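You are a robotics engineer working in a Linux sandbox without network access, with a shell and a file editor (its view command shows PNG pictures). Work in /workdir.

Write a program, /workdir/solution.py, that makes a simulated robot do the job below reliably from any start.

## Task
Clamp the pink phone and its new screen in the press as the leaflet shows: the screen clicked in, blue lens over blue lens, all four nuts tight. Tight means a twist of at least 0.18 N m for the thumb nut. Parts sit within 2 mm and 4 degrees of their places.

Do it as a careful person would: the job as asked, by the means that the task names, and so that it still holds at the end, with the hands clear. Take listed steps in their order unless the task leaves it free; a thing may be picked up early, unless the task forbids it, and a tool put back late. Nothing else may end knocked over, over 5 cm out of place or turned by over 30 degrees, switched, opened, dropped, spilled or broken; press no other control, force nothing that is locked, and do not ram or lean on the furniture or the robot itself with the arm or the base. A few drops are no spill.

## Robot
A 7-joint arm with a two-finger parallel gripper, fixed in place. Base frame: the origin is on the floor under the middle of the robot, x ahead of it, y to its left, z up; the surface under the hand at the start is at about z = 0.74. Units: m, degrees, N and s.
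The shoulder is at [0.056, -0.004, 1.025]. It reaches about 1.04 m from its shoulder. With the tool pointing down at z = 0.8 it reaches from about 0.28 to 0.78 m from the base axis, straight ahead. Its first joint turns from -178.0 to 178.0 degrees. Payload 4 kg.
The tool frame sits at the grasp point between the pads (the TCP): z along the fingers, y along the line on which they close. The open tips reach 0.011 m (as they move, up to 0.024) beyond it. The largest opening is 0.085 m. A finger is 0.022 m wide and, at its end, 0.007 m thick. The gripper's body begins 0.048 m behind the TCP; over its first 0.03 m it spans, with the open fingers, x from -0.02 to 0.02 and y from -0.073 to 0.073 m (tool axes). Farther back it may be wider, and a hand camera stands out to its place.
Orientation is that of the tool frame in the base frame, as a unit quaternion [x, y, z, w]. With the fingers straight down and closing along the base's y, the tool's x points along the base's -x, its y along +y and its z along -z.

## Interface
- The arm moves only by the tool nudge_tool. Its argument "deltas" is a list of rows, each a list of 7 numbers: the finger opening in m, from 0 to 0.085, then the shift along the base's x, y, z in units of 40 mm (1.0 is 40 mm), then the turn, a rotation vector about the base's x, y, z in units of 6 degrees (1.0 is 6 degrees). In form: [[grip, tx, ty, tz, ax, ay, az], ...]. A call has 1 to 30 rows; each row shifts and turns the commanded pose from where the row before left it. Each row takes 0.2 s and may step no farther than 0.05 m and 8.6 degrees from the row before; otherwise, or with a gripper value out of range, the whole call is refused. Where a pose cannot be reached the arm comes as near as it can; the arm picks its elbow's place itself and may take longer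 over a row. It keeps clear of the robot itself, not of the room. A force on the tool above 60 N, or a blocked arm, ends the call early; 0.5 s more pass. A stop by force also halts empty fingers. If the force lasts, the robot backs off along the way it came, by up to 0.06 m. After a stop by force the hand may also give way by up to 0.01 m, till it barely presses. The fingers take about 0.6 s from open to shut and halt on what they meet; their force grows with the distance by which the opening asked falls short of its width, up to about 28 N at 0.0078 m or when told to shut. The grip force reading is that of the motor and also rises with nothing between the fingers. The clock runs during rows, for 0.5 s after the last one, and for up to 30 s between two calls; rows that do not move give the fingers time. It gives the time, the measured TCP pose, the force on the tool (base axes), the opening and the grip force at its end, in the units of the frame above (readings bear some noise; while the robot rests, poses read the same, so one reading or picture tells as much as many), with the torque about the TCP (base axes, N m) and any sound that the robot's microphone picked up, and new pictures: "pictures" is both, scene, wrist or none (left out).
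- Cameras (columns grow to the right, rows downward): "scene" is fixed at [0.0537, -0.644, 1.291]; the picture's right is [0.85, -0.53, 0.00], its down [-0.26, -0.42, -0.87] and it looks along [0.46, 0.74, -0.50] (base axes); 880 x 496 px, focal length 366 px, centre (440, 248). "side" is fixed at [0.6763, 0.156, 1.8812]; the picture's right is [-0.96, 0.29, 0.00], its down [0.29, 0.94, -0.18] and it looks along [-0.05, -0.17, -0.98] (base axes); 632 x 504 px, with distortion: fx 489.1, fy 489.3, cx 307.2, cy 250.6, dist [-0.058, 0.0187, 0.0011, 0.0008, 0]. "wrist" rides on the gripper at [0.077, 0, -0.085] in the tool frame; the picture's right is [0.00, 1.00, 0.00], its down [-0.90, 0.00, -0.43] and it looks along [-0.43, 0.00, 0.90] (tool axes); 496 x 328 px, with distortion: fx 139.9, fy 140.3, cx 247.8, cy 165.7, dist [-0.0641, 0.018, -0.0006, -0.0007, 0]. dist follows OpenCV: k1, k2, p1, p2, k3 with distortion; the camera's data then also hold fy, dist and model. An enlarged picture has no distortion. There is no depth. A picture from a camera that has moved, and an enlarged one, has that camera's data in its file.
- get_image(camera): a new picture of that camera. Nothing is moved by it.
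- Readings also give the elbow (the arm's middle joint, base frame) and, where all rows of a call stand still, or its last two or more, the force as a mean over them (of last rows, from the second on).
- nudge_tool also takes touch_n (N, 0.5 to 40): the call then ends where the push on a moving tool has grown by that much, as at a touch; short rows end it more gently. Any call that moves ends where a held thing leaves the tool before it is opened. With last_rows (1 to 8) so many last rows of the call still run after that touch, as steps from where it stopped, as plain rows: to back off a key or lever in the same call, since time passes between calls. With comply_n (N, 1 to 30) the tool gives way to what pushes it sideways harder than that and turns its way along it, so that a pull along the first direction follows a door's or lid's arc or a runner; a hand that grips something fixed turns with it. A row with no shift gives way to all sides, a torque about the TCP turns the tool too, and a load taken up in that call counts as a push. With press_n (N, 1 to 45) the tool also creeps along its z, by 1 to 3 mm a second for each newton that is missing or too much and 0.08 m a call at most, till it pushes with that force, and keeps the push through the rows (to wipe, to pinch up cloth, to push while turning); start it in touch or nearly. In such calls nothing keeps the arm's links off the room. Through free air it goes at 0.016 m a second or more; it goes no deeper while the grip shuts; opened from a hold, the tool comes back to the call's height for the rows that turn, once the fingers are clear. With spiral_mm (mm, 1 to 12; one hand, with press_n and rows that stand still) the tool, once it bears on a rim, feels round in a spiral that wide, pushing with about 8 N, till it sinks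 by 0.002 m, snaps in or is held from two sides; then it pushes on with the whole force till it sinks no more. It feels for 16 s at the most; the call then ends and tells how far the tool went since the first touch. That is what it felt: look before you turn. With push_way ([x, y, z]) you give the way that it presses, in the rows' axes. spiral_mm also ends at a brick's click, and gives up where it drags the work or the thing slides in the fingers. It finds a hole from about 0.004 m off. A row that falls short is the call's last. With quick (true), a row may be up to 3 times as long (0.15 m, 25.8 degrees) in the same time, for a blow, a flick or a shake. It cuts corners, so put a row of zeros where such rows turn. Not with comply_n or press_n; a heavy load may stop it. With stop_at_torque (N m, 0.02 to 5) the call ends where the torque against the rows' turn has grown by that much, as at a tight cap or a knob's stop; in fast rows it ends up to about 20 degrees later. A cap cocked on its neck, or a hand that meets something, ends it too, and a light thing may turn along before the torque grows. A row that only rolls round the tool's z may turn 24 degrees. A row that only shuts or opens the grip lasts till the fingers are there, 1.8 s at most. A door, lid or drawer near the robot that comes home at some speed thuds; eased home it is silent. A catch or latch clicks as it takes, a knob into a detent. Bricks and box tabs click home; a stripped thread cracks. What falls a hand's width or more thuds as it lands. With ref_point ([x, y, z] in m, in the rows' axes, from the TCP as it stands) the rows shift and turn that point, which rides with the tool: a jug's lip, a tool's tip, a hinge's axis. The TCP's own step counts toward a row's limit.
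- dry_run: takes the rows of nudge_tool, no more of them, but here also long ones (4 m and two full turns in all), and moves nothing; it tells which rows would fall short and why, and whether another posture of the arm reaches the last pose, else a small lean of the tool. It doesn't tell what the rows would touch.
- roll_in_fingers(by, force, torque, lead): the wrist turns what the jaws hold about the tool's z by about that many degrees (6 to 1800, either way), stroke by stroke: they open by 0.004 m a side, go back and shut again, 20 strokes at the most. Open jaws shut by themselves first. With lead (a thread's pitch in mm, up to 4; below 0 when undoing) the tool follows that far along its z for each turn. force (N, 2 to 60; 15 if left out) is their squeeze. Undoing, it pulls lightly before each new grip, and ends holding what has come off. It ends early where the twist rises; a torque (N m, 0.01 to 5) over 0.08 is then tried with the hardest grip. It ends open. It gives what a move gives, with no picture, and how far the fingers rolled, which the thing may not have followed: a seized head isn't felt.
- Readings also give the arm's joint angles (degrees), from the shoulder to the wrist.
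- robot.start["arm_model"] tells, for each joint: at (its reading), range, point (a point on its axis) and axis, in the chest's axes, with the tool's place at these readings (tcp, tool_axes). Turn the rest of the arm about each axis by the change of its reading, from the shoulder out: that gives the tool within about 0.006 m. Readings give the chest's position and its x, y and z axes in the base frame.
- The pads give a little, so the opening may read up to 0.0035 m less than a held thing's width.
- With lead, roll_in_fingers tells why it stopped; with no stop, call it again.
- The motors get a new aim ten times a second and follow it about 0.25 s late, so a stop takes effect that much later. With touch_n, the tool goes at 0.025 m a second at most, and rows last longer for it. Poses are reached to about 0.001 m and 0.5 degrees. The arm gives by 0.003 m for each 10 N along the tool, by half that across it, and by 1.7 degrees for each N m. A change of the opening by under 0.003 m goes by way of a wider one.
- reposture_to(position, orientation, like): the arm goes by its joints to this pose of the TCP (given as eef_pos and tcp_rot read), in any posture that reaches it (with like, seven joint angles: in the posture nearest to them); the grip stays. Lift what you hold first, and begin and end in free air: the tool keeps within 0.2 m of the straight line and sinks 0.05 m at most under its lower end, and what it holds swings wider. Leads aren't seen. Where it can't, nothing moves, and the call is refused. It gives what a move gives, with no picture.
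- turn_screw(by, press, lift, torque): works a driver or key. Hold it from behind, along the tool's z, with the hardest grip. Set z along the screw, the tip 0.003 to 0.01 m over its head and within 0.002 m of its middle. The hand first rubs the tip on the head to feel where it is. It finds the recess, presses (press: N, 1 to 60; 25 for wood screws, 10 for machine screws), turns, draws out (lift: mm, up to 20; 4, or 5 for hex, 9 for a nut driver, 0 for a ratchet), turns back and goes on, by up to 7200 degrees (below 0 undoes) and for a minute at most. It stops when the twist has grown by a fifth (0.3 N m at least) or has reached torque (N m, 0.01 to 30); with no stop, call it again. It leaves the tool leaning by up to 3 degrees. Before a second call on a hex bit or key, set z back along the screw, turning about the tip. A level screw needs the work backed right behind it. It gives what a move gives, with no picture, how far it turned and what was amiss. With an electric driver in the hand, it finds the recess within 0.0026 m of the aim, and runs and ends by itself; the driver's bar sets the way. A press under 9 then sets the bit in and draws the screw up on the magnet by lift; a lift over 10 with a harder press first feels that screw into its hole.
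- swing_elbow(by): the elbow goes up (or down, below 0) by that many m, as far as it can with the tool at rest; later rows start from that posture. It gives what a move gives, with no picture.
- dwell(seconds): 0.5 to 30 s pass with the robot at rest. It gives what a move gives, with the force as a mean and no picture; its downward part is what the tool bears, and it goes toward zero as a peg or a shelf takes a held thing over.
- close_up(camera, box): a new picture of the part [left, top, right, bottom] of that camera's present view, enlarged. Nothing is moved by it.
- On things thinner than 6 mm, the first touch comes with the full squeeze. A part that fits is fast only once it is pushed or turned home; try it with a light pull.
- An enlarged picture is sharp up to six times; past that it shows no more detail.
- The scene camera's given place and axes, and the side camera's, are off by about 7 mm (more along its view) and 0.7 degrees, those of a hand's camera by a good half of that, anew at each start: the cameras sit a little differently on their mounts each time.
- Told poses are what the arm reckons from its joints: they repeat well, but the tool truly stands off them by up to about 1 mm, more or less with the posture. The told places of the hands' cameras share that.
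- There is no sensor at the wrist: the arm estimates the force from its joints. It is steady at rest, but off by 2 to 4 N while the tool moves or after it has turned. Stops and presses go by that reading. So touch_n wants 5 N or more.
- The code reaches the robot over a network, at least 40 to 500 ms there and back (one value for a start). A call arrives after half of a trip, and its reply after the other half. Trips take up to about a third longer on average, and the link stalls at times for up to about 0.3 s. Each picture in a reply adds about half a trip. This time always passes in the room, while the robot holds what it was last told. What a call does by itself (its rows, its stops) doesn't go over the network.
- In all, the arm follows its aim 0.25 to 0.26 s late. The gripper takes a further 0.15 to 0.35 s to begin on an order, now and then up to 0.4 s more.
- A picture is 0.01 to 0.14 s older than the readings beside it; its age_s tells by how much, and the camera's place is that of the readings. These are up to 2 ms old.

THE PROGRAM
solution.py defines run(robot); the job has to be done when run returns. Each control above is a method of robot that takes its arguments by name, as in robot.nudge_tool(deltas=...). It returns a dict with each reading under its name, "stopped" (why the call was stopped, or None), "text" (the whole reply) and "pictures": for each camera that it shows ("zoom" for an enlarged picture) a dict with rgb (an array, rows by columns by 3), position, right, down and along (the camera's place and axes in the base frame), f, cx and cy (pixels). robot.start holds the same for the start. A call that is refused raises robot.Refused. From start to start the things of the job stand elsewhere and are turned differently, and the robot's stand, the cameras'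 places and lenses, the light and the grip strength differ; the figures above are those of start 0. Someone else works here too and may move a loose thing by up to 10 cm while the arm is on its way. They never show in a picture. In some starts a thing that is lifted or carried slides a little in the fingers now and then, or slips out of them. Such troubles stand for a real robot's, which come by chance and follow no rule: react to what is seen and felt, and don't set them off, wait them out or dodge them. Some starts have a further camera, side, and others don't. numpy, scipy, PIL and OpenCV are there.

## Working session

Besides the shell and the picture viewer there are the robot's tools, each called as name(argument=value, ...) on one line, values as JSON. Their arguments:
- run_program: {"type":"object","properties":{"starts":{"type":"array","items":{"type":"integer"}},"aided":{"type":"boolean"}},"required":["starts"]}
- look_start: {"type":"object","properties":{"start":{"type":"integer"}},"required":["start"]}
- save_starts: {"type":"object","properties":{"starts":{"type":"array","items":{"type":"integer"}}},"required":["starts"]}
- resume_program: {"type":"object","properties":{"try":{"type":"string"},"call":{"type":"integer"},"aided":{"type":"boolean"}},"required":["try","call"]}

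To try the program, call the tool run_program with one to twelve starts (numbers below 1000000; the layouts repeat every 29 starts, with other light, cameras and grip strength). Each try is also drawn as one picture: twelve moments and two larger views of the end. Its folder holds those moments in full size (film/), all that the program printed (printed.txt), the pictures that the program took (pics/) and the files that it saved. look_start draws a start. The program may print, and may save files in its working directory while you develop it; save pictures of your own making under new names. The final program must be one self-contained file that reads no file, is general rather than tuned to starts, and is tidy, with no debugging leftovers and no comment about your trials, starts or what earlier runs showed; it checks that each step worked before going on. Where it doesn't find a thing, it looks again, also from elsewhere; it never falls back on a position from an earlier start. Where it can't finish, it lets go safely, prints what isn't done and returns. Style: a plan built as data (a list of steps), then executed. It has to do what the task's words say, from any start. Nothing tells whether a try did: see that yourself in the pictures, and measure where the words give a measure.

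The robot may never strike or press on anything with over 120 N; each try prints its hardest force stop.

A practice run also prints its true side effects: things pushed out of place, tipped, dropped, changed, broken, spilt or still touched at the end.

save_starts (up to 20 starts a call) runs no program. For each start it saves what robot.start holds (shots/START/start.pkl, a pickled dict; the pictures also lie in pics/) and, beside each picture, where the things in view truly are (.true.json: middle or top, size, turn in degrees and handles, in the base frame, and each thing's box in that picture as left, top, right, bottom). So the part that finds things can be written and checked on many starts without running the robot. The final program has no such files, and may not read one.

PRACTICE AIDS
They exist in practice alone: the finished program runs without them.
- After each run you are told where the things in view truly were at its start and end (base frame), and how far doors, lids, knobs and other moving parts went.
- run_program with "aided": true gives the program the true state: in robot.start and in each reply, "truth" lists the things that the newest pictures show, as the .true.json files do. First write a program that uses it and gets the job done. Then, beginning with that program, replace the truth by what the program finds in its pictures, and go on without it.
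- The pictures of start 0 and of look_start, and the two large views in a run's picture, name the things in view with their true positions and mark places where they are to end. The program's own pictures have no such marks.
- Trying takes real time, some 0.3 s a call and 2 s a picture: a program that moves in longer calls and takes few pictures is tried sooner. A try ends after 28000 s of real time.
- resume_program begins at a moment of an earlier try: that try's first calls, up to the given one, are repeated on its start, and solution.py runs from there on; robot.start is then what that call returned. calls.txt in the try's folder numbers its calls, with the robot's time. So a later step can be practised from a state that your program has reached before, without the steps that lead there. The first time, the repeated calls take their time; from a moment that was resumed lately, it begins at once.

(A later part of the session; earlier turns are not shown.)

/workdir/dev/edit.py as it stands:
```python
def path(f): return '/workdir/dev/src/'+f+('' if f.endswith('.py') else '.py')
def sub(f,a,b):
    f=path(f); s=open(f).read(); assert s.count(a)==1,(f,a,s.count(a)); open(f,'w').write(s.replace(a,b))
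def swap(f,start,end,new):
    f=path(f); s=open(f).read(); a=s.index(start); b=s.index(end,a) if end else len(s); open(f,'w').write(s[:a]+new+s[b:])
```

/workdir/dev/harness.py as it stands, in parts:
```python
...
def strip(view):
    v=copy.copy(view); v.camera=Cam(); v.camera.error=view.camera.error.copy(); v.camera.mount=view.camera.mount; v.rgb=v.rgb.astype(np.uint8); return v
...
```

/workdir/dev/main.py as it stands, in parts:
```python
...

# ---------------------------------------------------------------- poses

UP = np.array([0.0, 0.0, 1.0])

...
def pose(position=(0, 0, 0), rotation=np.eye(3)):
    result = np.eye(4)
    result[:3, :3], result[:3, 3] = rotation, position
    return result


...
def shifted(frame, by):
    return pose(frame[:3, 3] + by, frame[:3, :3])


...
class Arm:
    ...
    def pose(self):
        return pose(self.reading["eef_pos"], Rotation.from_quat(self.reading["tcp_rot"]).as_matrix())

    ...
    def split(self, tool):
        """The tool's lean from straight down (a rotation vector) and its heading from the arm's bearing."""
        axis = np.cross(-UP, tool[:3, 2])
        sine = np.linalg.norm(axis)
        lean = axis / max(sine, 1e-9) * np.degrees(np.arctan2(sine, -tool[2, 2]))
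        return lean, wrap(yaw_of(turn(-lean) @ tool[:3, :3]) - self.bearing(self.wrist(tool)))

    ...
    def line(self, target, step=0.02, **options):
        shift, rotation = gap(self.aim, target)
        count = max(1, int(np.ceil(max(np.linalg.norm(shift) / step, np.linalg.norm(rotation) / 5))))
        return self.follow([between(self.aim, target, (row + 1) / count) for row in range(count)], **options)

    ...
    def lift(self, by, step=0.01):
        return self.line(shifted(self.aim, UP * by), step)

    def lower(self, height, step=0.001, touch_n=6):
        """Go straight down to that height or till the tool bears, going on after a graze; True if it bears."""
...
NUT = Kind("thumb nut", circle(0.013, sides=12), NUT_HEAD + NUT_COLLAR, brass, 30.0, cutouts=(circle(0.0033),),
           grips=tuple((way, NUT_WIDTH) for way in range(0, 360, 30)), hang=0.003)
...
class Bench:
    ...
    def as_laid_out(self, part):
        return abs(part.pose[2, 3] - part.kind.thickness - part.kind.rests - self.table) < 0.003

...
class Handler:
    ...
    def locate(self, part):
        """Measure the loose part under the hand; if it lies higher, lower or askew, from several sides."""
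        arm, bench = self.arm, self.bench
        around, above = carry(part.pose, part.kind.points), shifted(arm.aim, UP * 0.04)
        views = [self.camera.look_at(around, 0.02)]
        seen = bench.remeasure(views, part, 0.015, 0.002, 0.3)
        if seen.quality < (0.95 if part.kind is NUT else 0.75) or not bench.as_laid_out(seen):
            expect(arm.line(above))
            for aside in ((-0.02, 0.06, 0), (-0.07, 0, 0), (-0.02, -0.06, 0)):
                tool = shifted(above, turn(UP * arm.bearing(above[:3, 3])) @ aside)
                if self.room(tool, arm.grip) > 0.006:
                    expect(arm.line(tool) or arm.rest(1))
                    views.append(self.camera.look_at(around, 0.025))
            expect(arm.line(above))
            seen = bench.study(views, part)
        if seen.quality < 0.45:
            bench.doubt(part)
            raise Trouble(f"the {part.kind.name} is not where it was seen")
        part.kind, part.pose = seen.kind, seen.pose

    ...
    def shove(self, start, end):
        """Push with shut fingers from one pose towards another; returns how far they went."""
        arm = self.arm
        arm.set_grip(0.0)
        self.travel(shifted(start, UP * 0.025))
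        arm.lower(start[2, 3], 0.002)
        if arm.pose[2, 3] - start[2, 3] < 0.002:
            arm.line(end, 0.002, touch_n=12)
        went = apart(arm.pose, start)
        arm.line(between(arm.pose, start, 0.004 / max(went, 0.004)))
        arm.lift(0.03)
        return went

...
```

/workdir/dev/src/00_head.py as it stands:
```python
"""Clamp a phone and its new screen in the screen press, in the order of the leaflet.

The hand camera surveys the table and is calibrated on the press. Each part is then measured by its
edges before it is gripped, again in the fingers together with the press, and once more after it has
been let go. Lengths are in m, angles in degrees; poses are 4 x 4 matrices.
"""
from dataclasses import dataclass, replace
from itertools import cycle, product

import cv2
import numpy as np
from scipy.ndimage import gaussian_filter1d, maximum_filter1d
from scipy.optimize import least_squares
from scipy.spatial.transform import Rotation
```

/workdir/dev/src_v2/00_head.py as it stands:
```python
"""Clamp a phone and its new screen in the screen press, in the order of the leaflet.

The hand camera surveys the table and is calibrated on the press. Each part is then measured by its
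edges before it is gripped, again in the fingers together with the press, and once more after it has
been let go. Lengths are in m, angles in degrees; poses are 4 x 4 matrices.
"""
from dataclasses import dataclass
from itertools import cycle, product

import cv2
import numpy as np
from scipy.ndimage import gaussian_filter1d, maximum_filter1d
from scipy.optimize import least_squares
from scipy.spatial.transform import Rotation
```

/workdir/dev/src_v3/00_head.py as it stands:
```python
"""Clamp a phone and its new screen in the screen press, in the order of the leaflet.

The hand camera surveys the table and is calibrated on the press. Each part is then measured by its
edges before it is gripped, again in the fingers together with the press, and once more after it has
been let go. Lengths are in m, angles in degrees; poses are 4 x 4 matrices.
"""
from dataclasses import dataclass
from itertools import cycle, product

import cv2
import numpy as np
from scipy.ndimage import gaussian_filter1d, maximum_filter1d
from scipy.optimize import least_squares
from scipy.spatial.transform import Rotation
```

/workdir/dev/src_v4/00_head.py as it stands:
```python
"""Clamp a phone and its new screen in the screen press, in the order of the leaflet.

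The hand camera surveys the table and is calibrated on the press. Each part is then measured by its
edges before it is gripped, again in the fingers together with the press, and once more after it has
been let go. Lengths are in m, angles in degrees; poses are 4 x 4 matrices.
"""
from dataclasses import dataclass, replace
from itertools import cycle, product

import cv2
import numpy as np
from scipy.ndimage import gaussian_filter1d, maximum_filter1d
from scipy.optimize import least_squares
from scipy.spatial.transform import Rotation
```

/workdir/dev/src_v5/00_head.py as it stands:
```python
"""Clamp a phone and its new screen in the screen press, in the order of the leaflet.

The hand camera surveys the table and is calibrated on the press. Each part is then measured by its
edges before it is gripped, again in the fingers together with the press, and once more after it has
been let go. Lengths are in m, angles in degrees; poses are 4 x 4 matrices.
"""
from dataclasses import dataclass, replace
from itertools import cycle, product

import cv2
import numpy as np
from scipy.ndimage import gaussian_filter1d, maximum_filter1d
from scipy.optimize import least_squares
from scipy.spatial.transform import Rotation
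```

```bash
cd /workdir/runs; python3 - <<'E'
import glob,re
rows=[]
for f in sorted(glob.glob('02[2-9]_start*/trace.txt')):
    L=open(f).read().split('\n')
    for i,l in enumerate(L):
        if l.startswith(' > locate'):
            for j in range(i+1,min(i+5,len(L))):
                m=re.match(r'\s+(m\d+) remeasure (.*) fit=([\d.]+) all=([\d.]+) looks=([\d.]+) d=(\[.*?\]) r=(\[.*?\]) (.*)',L[j])
                if m:
                    st=next((x for x in L[j+1:j+16] if ' study ' in x or x.startswith(' > ')),'')
                    rows.append((f.split('/')[0],m[1],m[2],float(m[3]),float(m[5]),m[8],l[10:],st if ' study ' in st else ''));break
print(len(rows))
for r in rows:
    q=r[3]*r[4]
    if r[2]!='thumb nut' and q<0.8 and r[3]>0.7: print(r[0],r[1],r[2],r[3],r[4],r[5],'|',r[6][:48],'|',r[7][28:110])
E
```

```text
1371
025_start29 m020 silicone bed 0.72 1.0 true-seen=[-2.4 13.1 10.4] tilt 0 | <silicone bed [472.8 138.8 745.5] yaw 106.4 tilt | <silicone bed [478.8 146.1 757.1] yaw 106.2 tilt 0.2 q 1.00*1.00> true-seen=[-0.7 
025_start30 m062 pressure plate 0.74 1.0 true-seen=[-11.7   6.4 -65.4] tilt 0 | <pressure plate [638.4 -85.  824.7] yaw 90.1 til | <pressure plate [639.8 -87.6 820.7] yaw 90.1 tilt 0.1 q 0.54*1.00> true-seen=[-10.
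025_start35 m008 end stop 0.98 0.0 true-seen=[ 0.6 -0.4 -0.2] tilt 0 | <end stop [727.6 552.7 764.6] yaw 47.2 tilt 0.5  | <end stop [726.7 552.2 759.6] yaw 47.2 tilt 5.1 q 0.90*1.00> true-seen=[ 0.3 -0.1 
025_start35 m010 end stop 0.77 0.9 true-seen=[0.8 0.5 3.7] tilt 0 | <end stop [726.7 552.2 759.6] yaw 47.2 tilt 5.1  | <end stop [727.4 552.8 764.1] yaw 47.2 tilt 1.0 q 0.93*1.00> true-seen=[ 0.5 -0.5 
025_start40 m070 cross bar 0.8 0.97 true-seen=[ 0.7 -0.6  0.9] tilt 0 | <cross bar [ 691.4 -120.9  758.2] yaw 86.6 tilt  | 
025_start40 m081 cross bar 0.71 0.94 true-seen=[-0.4 -2.3  2.1] tilt 0 | <cross bar [ 739.7 -124.1  758. ] yaw 86.6 tilt  | <cross bar [ 738.4 -123.2  760.3] yaw 86.5 tilt 1.4 q 0.78*0.96> true-seen=[-0.6 -
026_start42 m056 pressure plate 1.0 0.0 true-seen=[-0.  -0.2 -0. ] tilt 0 | <pressure plate [489.6 110.9 747.7] yaw -90.4 ti |  <pressure plate [490.  110.3 748.3] yaw -90.4 tilt 0.1 q 1.00*0.79> true-seen=[-0
026_start58 m052 pressure plate 0.97 0.78 true-seen=[ 0.4  0.3 -0.4] tilt 0 | <pressure plate [ 625.8 -300.   759.1] yaw 90.3  | 
026_start58 m061 cross bar 0.74 1.0 true-seen=[ 0.6 -0.8  1.3] tilt 0 | <cross bar [ 692.5 -296.7  759.6] yaw 91.9 tilt  | <cross bar [ 692.6 -296.2  761.9] yaw 91.8 tilt 0.3 q 0.88*1.00> true-seen=[ 0.5  
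026_start58 m074 cross bar 0.92 0.83 true-seen=[ 0.6  0.6 -0.9] tilt 0 | <cross bar [ 505.  -460.   750.7] yaw 91.7 tilt  |  <cross bar [ 505.3 -460.8  751.3] yaw 91.4 tilt 0.8 q 0.95*0.75> true-seen=[ 0.8 
026_start60 m064 pressure plate 0.99 0.79 true-seen=[-0.6 -0.8 -1.3] tilt 0 | <pressure plate [636.6 -94.1 759. ] yaw 85.1 til | 
026_start60 m069 pressure plate 0.92 0.37 true-seen=[-240.6  403.6  -19.1] tilt 0 | <pressure plate [542.7 -81.5 769. ] yaw 84.5 til |  <pressure plate [532.4 -72.9 748.5] yaw 85.4 tilt 2.7 q 0.48*1.00> true-seen=[-23
026_start60 m084 pressure plate 1.0 0.68 true-seen=[-0.3 -1.1 -1. ] tilt 0 | <pressure plate [294.6 307.8 749.1] yaw 90.1 til | <pressure plate [294.3 308.1 749.1] yaw 90.1 tilt 0.1 q 1.00*1.00> true-seen=[-0.3
026_start61 m048 pressure plate 0.97 0.63 true-seen=[ 1.7 -0.5  1.5] tilt 0 | <pressure plate [ 600.1 -283.3  759.1] yaw 87.6  | <pressure plate [ 600.5 -282.7  757.8] yaw 87.6 tilt 1.1 q 0.98*1.00> true-seen=[ 
026_start62 m060 pressure plate 0.99 0.61 true-seen=[ 0.1 -0.9  0.4] tilt 0 | <pressure plate [630.5 -10.6 757.3] yaw 93.1 til | <pressure plate [628.9 -10.7 758.7] yaw 92.7 tilt 0.0 q 0.99*1.00> true-seen=[ 0.1
026_start62 m064 pressure plate 1.0 0.0 true-seen=[-0.1  1.1  0.1] tilt 0 | <pressure plate [459.9 321.  748.2] yaw -89.3 ti | <pressure plate [460.1 320.2 747.9] yaw -89.3 tilt 0.1 q 1.00*0.92> true-seen=[-0.
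026_start62 m066 pressure plate 1.0 0.17 true-seen=[0.7 0.4 0.3] tilt 8 | <pressure plate [524.5 270.3 757.9] yaw 72.5 til | <pressure plate [524.4 270.2 757.6] yaw 72.5 tilt 8.6 q 0.99*1.00> true-seen=[0.7 
026_start63 m064 pressure plate 1.0 0.6 true-seen=[-0.2  0.1 -0.2] tilt 0 | <pressure plate [400.3 246.7 747.9] yaw 90.5 til | <pressure plate [400.5 246.2 748.4] yaw 90.6 tilt 0.1 q 1.00*1.00> true-seen=[-0.5
026_start64 m059 pressure plate 0.95 0.49 true-seen=[ 0.7 -0.6  0.6] tilt 0 | <pressure plate [ 628.4 -193.9  758.6] yaw 84.6  | <pressure plate [ 628.8 -193.7  758.8] yaw 84.6 tilt 2.5 q 0.89*1.00> true-seen=[ 
026_start64 m074 cross bar 0.82 0.89 true-seen=[ 0.1 -1.1  1.9] tilt 0 | <cross bar [ 742.2 -204.6  759. ] yaw 84.6 tilt  |  <cross bar [ 741.8 -205.4  760.9] yaw 84.6 tilt 0.5 q 0.86*0.96> true-seen=[0.2 0
026_start65 m055 pressure plate 0.98 0.16 true-seen=[-0.6 -0.5  0.3] tilt 0 | <pressure plate [572.3 -87.3 759.9] yaw 88.9 til | <pressure plate [572.5 -86.6 758.8] yaw 88.9 tilt 0.4 q 0.94*0.97> true-seen=[-0.5
026_start65 m059 pressure plate 1.0 0.0 true-seen=[-0.1  0.2  0.2] tilt 0 | <pressure plate [431.3 214.4 748.1] yaw -89.5 ti |  <pressure plate [431.1 215.2 747.9] yaw -89.4 tilt 0.0 q 1.00*0.59> true-seen=[-0
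027_start67 m062 cross bar 0.96 0.72 true-seen=[ 0.6  0.7 -0.9] tilt 11 | <cross bar [ 666.5 -133.7  756.8] yaw 127.8 tilt | <cross bar [ 666.5 -134.1  757.8] yaw 127.8 tilt 7.7 q 0.97*0.94> true-seen=[ 0.5 
027_start67 m079 cross bar 0.99 0.08 true-seen=[-0.2  0.6  0.4] tilt 0 | <cross bar [661.8 -61.1 750.3] yaw 172.5 tilt 6. |  <cross bar#2 [664.9 -48.6 754.4] yaw -179.9 tilt 0.0 q 0.43*1.00> true-seen=[ -2.
027_start68 m002 end stop 0.97 0.15 true-seen=[-0.4  0.3  0.4] tilt 90 | <end stop#1 [646.4  74.7 787.7] yaw -172.5 tilt  |  <end stop#0 [654.4  75.2 774.2] yaw -172.3 tilt 0.5 q 0.49*1.00> true-seen=[-8.4 
027_start68 m004 end stop 0.96 0.15 true-seen=[-0.2  0.3  0.2] tilt 90 | <end stop#1 [646.4  74.7 788.4] yaw 7.4 tilt 0.1 |  <end stop#0 [654.3  75.1 774.4] yaw 7.5 tilt 0.3 q 0.45*1.00> true-seen=[-8.3 -0.
027_start70 m071 cross bar 0.97 0.59 true-seen=[-0.3 -0.2 -1.4] tilt 0 | <cross bar [460.   50.  751.2] yaw 10.4 tilt 0.0 | <cross bar [459.6  50.  751.5] yaw 10.3 tilt 1.5 q 0.97*0.98> true-seen=[-0.6  0.1
027_start88 m057 pressure plate 0.77 1.0 true-seen=[-0.5  0.1  0.3] tilt 2 | <pressure plate [629.9  20.4 760.4] yaw 157.3 ti | 
028_start116 m133 cross bar 0.91 0.87 true-seen=[-0.5 -0.4 -0.6] tilt 9 | <cross bar [ 690.8 -329.9  761.1] yaw 92.2 tilt  | 
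028_start94 m071 pressure plate 0.74 1.0 true-seen=[-0.8  3.  -9.7] tilt 0 | <pressure plate [626.1  22.2 755.1] yaw -0.7 til | <pressure plate [627.8  24.3 747.9] yaw 1.7 tilt 0.2 q 1.00*1.00> true-seen=[0.2 0
028_start94 m091 pressure plate 0.73 1.0 true-seen=[  7.1   3.4 -12.8] tilt 0 | <pressure plate [620.5  20.  761.5] yaw -3.8 til | <pressure plate [627.6  24.3 748.1] yaw 1.5 tilt 0.2 q 1.00*1.00> true-seen=[ 0.4 
029_start117 m070 cross bar 0.85 0.84 true-seen=[-0.2  1.7 -1.4] tilt 0 | <cross bar [744.6 -65.1 760.1] yaw 90.0 tilt 0.0 |  <cross bar [743.9 -64.9 760.7] yaw 90.1 tilt 10.1 q 0.86*1.00> true-seen=[-0.7 -0
029_start117 m072 cross bar 0.94 0.78 true-seen=[-0.7 -0.  -0.4] tilt 0 | <cross bar [743.9 -64.9 760.7] yaw 90.1 tilt 10. | <cross bar [743.9 -64.8 761.2] yaw 89.9 tilt 10.4 q 0.92*0.98> true-seen=[-0.8 -0.
029_start118 m063 cross bar 0.8 0.92 true-seen=[-0.  -2.5  2.6] tilt 0 | <cross bar [ 701.  -100.6  759.8] yaw 85.2 tilt  | <cross bar [ 700.9 -100.5  760. ] yaw 85.0 tilt 1.2 q 0.94*1.00> true-seen=[ 0.  -
029_start118 m065 cross bar 0.83 0.91 true-seen=[ 0.5 -1.9  2.4] tilt 0 | <cross bar [ 749.3 -104.8  759.1] yaw 85.0 tilt  | 
029_start122 m068 cross bar 0.82 0.93 true-seen=[-0.1 -1.8  0.4] tilt 0 | <cross bar [ 695.5 -199.7  760.8] yaw 84.5 tilt  | 
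029_start122 m069 cross bar 0.86 0.91 true-seen=[-0.7 -0.7  0. ] tilt 0 | <cross bar [ 742.6 -204.2  761.6] yaw 84.5 tilt  | 
029_start124 m066 cross bar 0.87 0.91 true-seen=[-0.2  0.1 -0.2] tilt 0 | <cross bar [745.  -88.3 759.2] yaw 82.5 tilt 0.0 | 
```

```bash
cd /workdir/dev; cp -r src src_v6; python3 - <<'E'
from edit import *
sub('70_work','''        if seen.quality < (0.95 if part.kind is NUT else 0.75) or not bench.as_laid_out(seen):
''','''        plain = seen.quality > 0.95 if part.kind is NUT else seen.fit * min(1.0, seen.looks + 0.3) > 0.75
        if not (plain and bench.as_laid_out(seen)):
''')
sub('70_work','''        if arm.pose[2, 3] - start[2, 3] < 0.002:''','''        if arm.pose[2, 3] - start[2, 3] < 0.004:''')
E
sh build.sh; cat build.sh; awk 'length>120' main.py; python3 - <<'E'
import ast,re
src=open('/workdir/dev/main.py').read()
t=ast.parse(src)
names=set()
for n in ast.walk(t):
    if isinstance(n,(ast.FunctionDef,ast.ClassDef)): names.add(n.name)
    if isinstance(n,ast.Name) and isinstance(n.ctx,ast.Store): names.add(n.id)
    if isinstance(n,ast.alias): names.add(n.asname or n.name)
    if isinstance(n,ast.Attribute) and isinstance(n.ctx,ast.Store): names.add(n.attr)
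for n in sorted(names):
    if len(re.findall(r'\b'+re.escape(n)+r'\b',src))<2: print('once',n)
# unused locals and arguments
for f in ast.walk(t):
    if isinstance(f,ast.FunctionDef):
        st={n.id for n in ast.walk(f) if isinstance(n,ast.Name) and isinstance(n.ctx,ast.Store)}|{a.arg for a in f.args.args}
        ld={n.id for n in ast.walk(f) if isinstance(n,ast.Name) and isinstance(n.ctx,ast.Load)}
        u=st-ld-{'_','self'}
        if u: print(f.name,u)
E
grep -n "#" main.py | grep -v -- "----" | wc -l; wc -l main.py
```

```text
#!/bin/sh
cd /workdir/dev && cat src/*.py > main.py && python3 -m py_compile main.py
once __post_init__
42
1735 main.py
```

```bash
cd /workdir/dev; python3 - <<'E'
from edit import *
sub('70_work','''        arm.lower(start[2, 3], 0.002)
        if arm.pose[2, 3] - start[2, 3] < 0.004:
            arm.line(end, 0.002, touch_n=12)
''','''        if arm.lower(start[2, 3], 0.002):
            arm.lift(0.0015)
        rise = arm.aim[2, 3] - start[2, 3]
        if rise < 0.0045:
            arm.line(shifted(end, UP * rise), 0.002, touch_n=12)
''')
E
sh build.sh; grep -n "shove" -A14 ../runs/029_start122/trace.txt | cut -c1-200 | head -70; grep -n "#" main.py | grep -v -- "----" | cut -c1-170
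```

```text
483: > shove [[727.7 214.8 773.4] 88.6] [[546.8 219.3 773.4] 88.6]
484-316 nudge delta=3 t=492.7 p=[0.3128,0.4208,1.0058] F=[1.0,3.7,-2.2] w=0.0 j=[29,26,-43,90,20,62,82]  
485-317 nudge delta=1 t=493.5 p=[0.3128,0.4208,1.0058] F=[0.9,3.8,-1.9] w=0.0 j=[29,26,-43,90,20,62,82]  
486-318 nudge delta=14 t=496.9 p=[0.7288,0.2158,0.8201] F=[0.4,0.0,-0.5] w=0.0 j=[14,57,-14,61,22,51,56]  
487-319 nudge delta=2 t=497.9 p=[0.7277,0.2152,0.798] F=[0.9,0.6,-0.1] w=0.0 j=[14,58,-13,62,23,48,55]  
488-320 nudge delta=1 t=498.7 p=[0.7278,0.2156,0.7985] F=[0.7,1.2,0.0] w=0.0 j=[14,58,-13,62,23,48,55]  
489-321 nudge delta=13 touch=6 t=501.9 p=[0.7275,0.2158,0.7762] F=[-1.3,-1.2,2.1] w=0.0 j=[15,60,-13,63,23,46,54]  
490-322 nudge delta=1 t=502.6 p=[0.7276,0.2158,0.7761] F=[-2.7,-0.3,3.7] w=0.0 j=[15,60,-13,63,23,46,54]  
491-323 nudge delta=4 t=504.0 p=[0.7282,0.2144,0.804] F=[0.6,1.3,-2.0] w=0.0 j=[14,58,-14,62,22,49,55]  
492: < shove 0.0010
493- < push_clear True
494- > push_clear <pressure plate [648.1 216.8 753. ] yaw -1.4 tilt 11.9 q 0.98*1.00>
495: > shove [[727.7 214.8 773.4] -91.4] [[546.8 219.3 773.4] -91.4]
496-324 nudge delta=3 t=506.2 p=[0.7283,0.2145,0.8039] F=[0.6,1.1,-2.1] w=0.0 j=[14,58,-14,62,22,49,55]  
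497-325 nudge delta=1 t=507.0 p=[0.7283,0.2151,0.8199] F=[0.2,-0.2,-1.7] w=0.0 j=[14,57,-14,61,22,51,56]  
498-326 nudge delta=24 t=512.4 p=[0.7283,0.2148,0.8203] F=[0.0,0.7,-2.7] w=0.0 j=[32,57,27,62,-22,51,-99]  
499-327 nudge delta=2 t=513.4 p=[0.728,0.2146,0.7981] F=[0.4,1.1,-0.5] w=0.0 j=[32,59,26,63,-22,48,-98]  
500-328 nudge delta=1 t=514.1 p=[0.728,0.2148,0.7989] F=[-0.1,1.3,-1.1] w=0.0 j=[32,59,26,63,-22,48,-98]  
501-329 nudge delta=13 touch=6 t=517.3 p=[0.7277,0.2155,0.776] F=[-0.5,-1.5,2.6] w=0.0 j=[32,60,26,64,-23,46,-98]  
502-330 nudge delta=1 t=518.1 p=[0.7275,0.2157,0.7753] F=[-1.6,-0.5,3.0] w=0.0 j=[31,60,26,64,-23,46,-98]  
503-331 nudge delta=4 t=519.5 p=[0.7284,0.215,0.8043] F=[0.7,0.4,0.2] w=0.0 j=[32,58,26,62,-22,50,-98]  
504: < shove 0.0007
505- < push_clear True
506- > push_clear <pressure plate [648.1 216.8 753. ] yaw -1.4 tilt 11.9 q 0.98*1.00>
507- < push_clear False
508-!! lay on the plate: the pressure plate cannot be reached
509- > recover
510-332 nudge delta=1 t=522.5 p=[0.7284,0.2151,0.804] F=[1.2,0.2,1.4] w=0.0 j=[32,58,26,62,-22,50,-98]  
511- > let_go
512-333 nudge delta=3 t=524.0 p=[0.7283,0.2151,0.804] F=[1.4,0.0,1.6] w=0.0108 j=[32,58,26,62,-22,50,-98]  
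513-334 nudge delta=4 t=525.4 p=[0.7188,0.2158,0.8377] F=[0.2,-1.7,0.1] w=0.0108 j=[32,55,27,64,-21,52,-99]  
514- > look_round
515-335 nudge delta=1 t=527.3 p=[0.7191,0.216,0.8382] F=[0.2,-1.2,0.3] w=0.0851 j=[32,55,27,64,-21,52,-99]  
516-336 nudge delta=27 t=533.2 p=[0.6905,0.1395,0.9567] F=[0.1,0.2,0.5] w=0.0851 j=[2,45,-23,60,17,68,87]  
517-337 nudge delta=1 t=534.0 p=[0.6902,0.14,0.9568] F=[-0.6,0.9,0.1] w=0.0851 j=[2,45,-23,60,17,68,87]  
518-338 nudge delta=1 t=534.8 p=[0.6902,0.14,0.9567] F=[-0.4,0.9,-0.1] w=0.0851 j=[2,45,-23,60,17,68,87]  
--
561: > shove [[727.7 214.7 773.4] 88.5] [[546.8 219.5 773.4] 88.5]
562-372 nudge delta=3 t=592.9 p=[0.442,0.3956,1.036] F=[0.3,0.3,-0.6] w=0.0 j=[25,31,-34,73,18,71,85]  
563-373 nudge delta=1 t=593.7 p=[0.442,0.3956,1.036] F=[0.5,0.4,-0.5] w=0.0 j=[25,31,-34,73,18,71,85]  
564-374 nudge delta=12 t=596.7 p=[0.7286,0.2149,0.8197] F=[0.6,-0.2,0.2] w=0.0 j=[15,56,-12,61,20,51,57]  
565-375 nudge delta=2 t=597.7 p=[0.7274,0.2153,0.798] F=[0.6,-1.4,1.3] w=0.0 j=[15,58,-11,62,20,48,56]  
566-376 nudge delta=1 t=598.5 p=[0.7278,0.2152,0.7983] F=[-0.1,-1.1,0.2] w=0.0 j=[15,58,-11,62,20,48,56]  
567-377 nudge delta=13 touch=6 t=602.0 p=[0.7274,0.2149,0.7757] F=[-0.8,-0.4,1.3] w=0.0 j=[15,60,-11,63,20,46,56] row 13: TOUCH 
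568-378 nudge delta=2 touch=6 t=603.0 p=[0.7276,0.2149,0.7755] F=[-1.8,-0.4,2.9] w=0.0 j=[15,60,-11,63,21,45,56]  
569-379 nudge delta=1 t=603.8 p=[0.7276,0.2149,0.7755] F=[-1.7,-0.2,2.8] w=0.0 j=[15,60,-11,63,21,45,56]  
570-380 nudge delta=4 t=605.2 p=[0.7279,0.215,0.8034] F=[0.7,0.0,-1.2] w=0.0 j=[15,58,-11,62,20,48,56]  
571: < shove 0.0002
572- < push_clear True
573- > push_clear <pressure plate [648.1 216.8 753.4] yaw -1.5 tilt 11.8 q 1.00*1.00>
574: > shove [[727.7 214.7 773.4] -91.5] [[546.8 219.5 773.4] -91.5]
575-381 nudge delta=3 t=607.3 p=[0.7278,0.2149,0.8029] F=[-0.6,0.6,0.1] w=0.0 j=[15,58,-11,62,20,48,56]  
576-382 nudge delta=1 t=608.1 p=[0.7278,0.2149,0.8203] F=[-0.3,0.5,-0.1] w=0.0 j=[15,56,-12,61,20,50,57]  
577-383 nudge delta=24 t=613.5 p=[0.7281,0.2151,0.82] F=[0.3,0.5,-0.5] w=0.0 j=[33,57,28,62,-24,51,-97]  
578-384 nudge delta=2 t=614.5 p=[0.728,0.2149,0.7985] F=[0.0,-0.3,0.0] w=0.0 j=[32,59,28,63,-24,49,-97]  
579-385 nudge delta=1 t=615.3 p=[0.7279,0.2148,0.7988] F=[0.3,-0.5,-0.4] w=0.0 j=[32,59,28,63,-24,49,-97]  
580-386 nudge delta=13 touch=6 t=618.5 p=[0.7279,0.2151,0.7756] F=[-0.8,0.8,3.0] w=0.0 j=[32,61,27,64,-25,46,-97]  
581-387 nudge delta=1 t=619.3 p=[0.7272,0.215,0.7744] F=[-0.6,0.9,1.3] w=0.0 j=[32,61,27,64,-25,46,-97]  
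582-388 nudge delta=4 t=620.7 p=[0.7277,0.2148,0.8043] F=[0.5,1.2,-1.3] w=0.0 j=[32,58,28,63,-24,49,-97]  
583: < shove 0.0005
584- < push_clear True
585- > push_clear <pressure plate [648.1 216.8 753.4] yaw -1.5 tilt 11.8 q 1.00*1.00>
586- < push_clear False
587-!! lay on the plate: the pressure plate cannot be reached
588- > recover
589-389 nudge delta=1 t=623.8 p=[0.7277,0.2148,0.8036] F=[0.0,0.7,-1.6] w=0.0 j=[32,58,28,63,-24,49,-97]  
590- > let_go
591-390 nudge delta=3 t=625.4 p=[0.7277,0.2147,0.8036] F=[-0.1,1.0,-1.3] w=0.0108 j=[32,58,28,63,-24,49,-97]  
592-391 nudge delta=4 t=626.8 p=[0.7183,0.2153,0.8384] F=[0.6,1.3,-0.2] w=0.0108 j=[33,55,29,64,-23,52,-98]  
593- > look_round
89:FINGERS_DOWN = pose(rotation=np.diag([1.0, -1.0, -1.0]))    # with the camera on the +x side
91:ROLL_LIMIT = 150.0      # keeps the last joint off its end
108:    boxes += [((-0.020, -0.066, -0.10), (0.020, 0.066, -0.048)),     # palm and knuckles
109:              ((-0.045, -0.047, -0.31), (0.045, 0.047, -0.065)),     # wrist
110:              ((0.030, -0.047, -0.18), (0.100, 0.047, -0.065))]      # camera
421:    colour: object                  # of the top face along its edges
422:    period: float = 180.0           # the turn after which its outline repeats
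423:    cutouts: tuple = ()             # holes and dark fields in the top face
424:    marks: tuple = ()               # (polygon, depth) of what shows in a recess
425:    patch: tuple = None             # (polygon, colour) by which it is told, if not the whole face
426:    lens: bool = False              # whether it has a blue lens at its +x end
427:    grips: tuple = ()               # (heading of the hand on it, width between the fingers)
428:    hang: float = 0.0               # how far it is to hang below the finger tips
429:    slope: float = 0.0              # of a face that leans back
430:    blocks: tuple = ()              # (lowest, highest) corners of the areas that make it up, if not one
431:    rests: float = 0.0              # how high above the table it is laid out
432:    dip: float = 0.0                # how much lower its top is between its ends
433:    upright: object = None          # the kind that this one is, fallen over
434:    rolls: tuple = (0.0,)           # turns about its x that then bring it a face nearer to upright
435:    lean: float = 0.0               # of the hand that takes it, to leave room for such a turn
536:AREA = (0.1, 1.05, -0.7, 0.85)      # x and y limits of what is searched
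543:    fit: float = 0.0        # the share of its edges that the picture has, along or across it, whichever is less
544:    looks: float = 0.0      # how well its colours agree
545:    outline: float = 0.0    # the share of all its edges that the picture has
848:SUPPORTS = (0.005, 0.015, 0.025), (0.035, 0.045, 0.055)     # how high above the table a fallen part may lie
868:        self.known = []         # the loose parts as they were before the present stock-taking
869:        self.last = None        # the part being dealt with, where it was last held or expected
870:        self.blanks = []        # where a part was looked for or gripped in vain
1034:        for seen in sightings if kind is PLATE else ():     # it is as grey as the boards and their spacers
1085:        corner = 0.014 * np.sin(np.radians(self.lean)) * (self.kind is NUT_ON_HEAD)     # keeps the low corner on it
1124:        self.blocked = []       # poses of the tool that did not work out
1165:    # -- looking
1257:    # -- picking up
1276:        tool[2, 3] = arm.pose[2, 3]     # the tips may bear on the table as they close
1281:        bench.last, part.fit = part, 0.0        # from here on its place is unknown, should it fall
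1388:    # -- setting down
1433:NUT_SET = 0.0592        # the top of a nut above the press where its thread begins
1434:NUT_FLATS = 0.0249      # the fingers shut to less than this on a nut's flats
1486:    # -- building up the stack
1613:    # -- clamping
1694:STUDS = CORNERS * (STUD_X, STUD_Y)      # in crosswise order
1696:# A place is the pose of a part's top face in the press; after it comes the height of the rim to be passed.
```

```bash
cd /workdir/dev; python3 - <<'E'
from edit import *
sub('70_work','''        if arm.lower(start[2, 3], 0.002):
            arm.lift(0.0015)
        rise = arm.aim[2, 3] - start[2, 3]
        if rise < 0.0045:
            arm.line(shifted(end, UP * rise), 0.002, touch_n=12)
''','''        arm.lower(start[2, 3], 0.002)
        rise = max(0.0, arm.pose[2, 3] - start[2, 3])       # to glide over what the tips bear on
        if rise < 0.004:
            arm.line(shifted(start, UP * rise))
            arm.line(shifted(end, UP * rise), 0.002, touch_n=12)
''')
sub('30_cam','\n# ------','\n\n# ------') if open('src/30_cam.py').read().startswith('\n#') else None
sub('40_kinds','\n# ------','\n\n# ------') if open('src/40_kinds.py').read().startswith('\n#') else None
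sub('50_fit','\n# ------','\n\n# ------') if open('src/50_fit.py').read().startswith('\n#') else None
E
sh build.sh; grep -n -B3 -A2 -- "# --------" main.py | cut -c1-110; awk 'length>120' main.py
```

```text
14-from scipy.spatial.transform import Rotation
15-
16-
17:# ---------------------------------------------------------------- poses
18-
19-UP = np.array([0.0, 0.0, 1.0])
--
84-    return np.clip((value - low) / (high - low), 0.0, 1.0)
85-
86-
87:# ---------------------------------------------------------------- the arm
88-
89-FINGERS_DOWN = pose(rotation=np.diag([1.0, -1.0, -1.0]))    # with the camera on the +x side
--
255-        return self.follow(self.sweep_path([self.aim, target]))
256-
257-
258:# ---------------------------------------------------------------- the hand camera
259-
260-def camera_pose(picture):
--
336-
337-
338-
339:# ---------------------------------------------------------------- what the things look like
340-
341-def hues(rgb):
--
534-    return [kind.upright, *(other for other in FALLEN if other.upright is kind.upright)]
535-
536-
537:# ---------------------------------------------------------------- finding and measuring things
538-
539-AREA = (0.1, 1.05, -0.7, 0.85)      # x and y limits of what is searched
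--
837-
838-
839-
840:# ---------------------------------------------------------------- what is known of the table
841-
842-TABLE_HEIGHT = 0.74
--
1064-        self.admit(found, 0.25)
1065-
1066-
1067:# ---------------------------------------------------------------- ways to hold a part
1068-
1069-@dataclass
--
1109-    return sorted(grips, key=lambda grip: abs(grip.lean - kind.lean) + 0.8 * abs(grip.twist) + 1500 * abs
1110-
1111-
1112:# ---------------------------------------------------------------- looking, moving and handling
1113-
1114-def expect(stopped):
--
1431-        self.let_go()
1432-
1433-
1434:# ---------------------------------------------------------------- the steps of the job
1435-
1436-NUT_SET = 0.0592        # the top of a nut above the press where its thread begins
--
1692-        self.travel(self.lookouts()[2])
1693-
1694-
1695:# ---------------------------------------------------------------- the plan
1696-
1697-STUDS = CORNERS * (STUD_X, STUD_Y)      # in crosswise order
```

```bash
cd /workdir/dev; python3 - <<'E'
import re,glob
for f in sorted(glob.glob('src/*.py')):
    s=open(f).read()
    s=s.strip('\n')+'\n'
    if not f.endswith('00_head.py'): s='\n\n'+s
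    open(f,'w').write(s)
E
sh build.sh; python3 - <<'E'
import re
s=open('/workdir/dev/main.py').read()
print(len(re.findall(r'\n\n\n\n',s)), s.count('\n'))
E
cp main.py ../solution.py; cp main.py main_D.py; cd ..; python3 -c "import solution; print(len(solution.PLAN))"; rm -rf __pycache__
```

```text
0 1738
17
```

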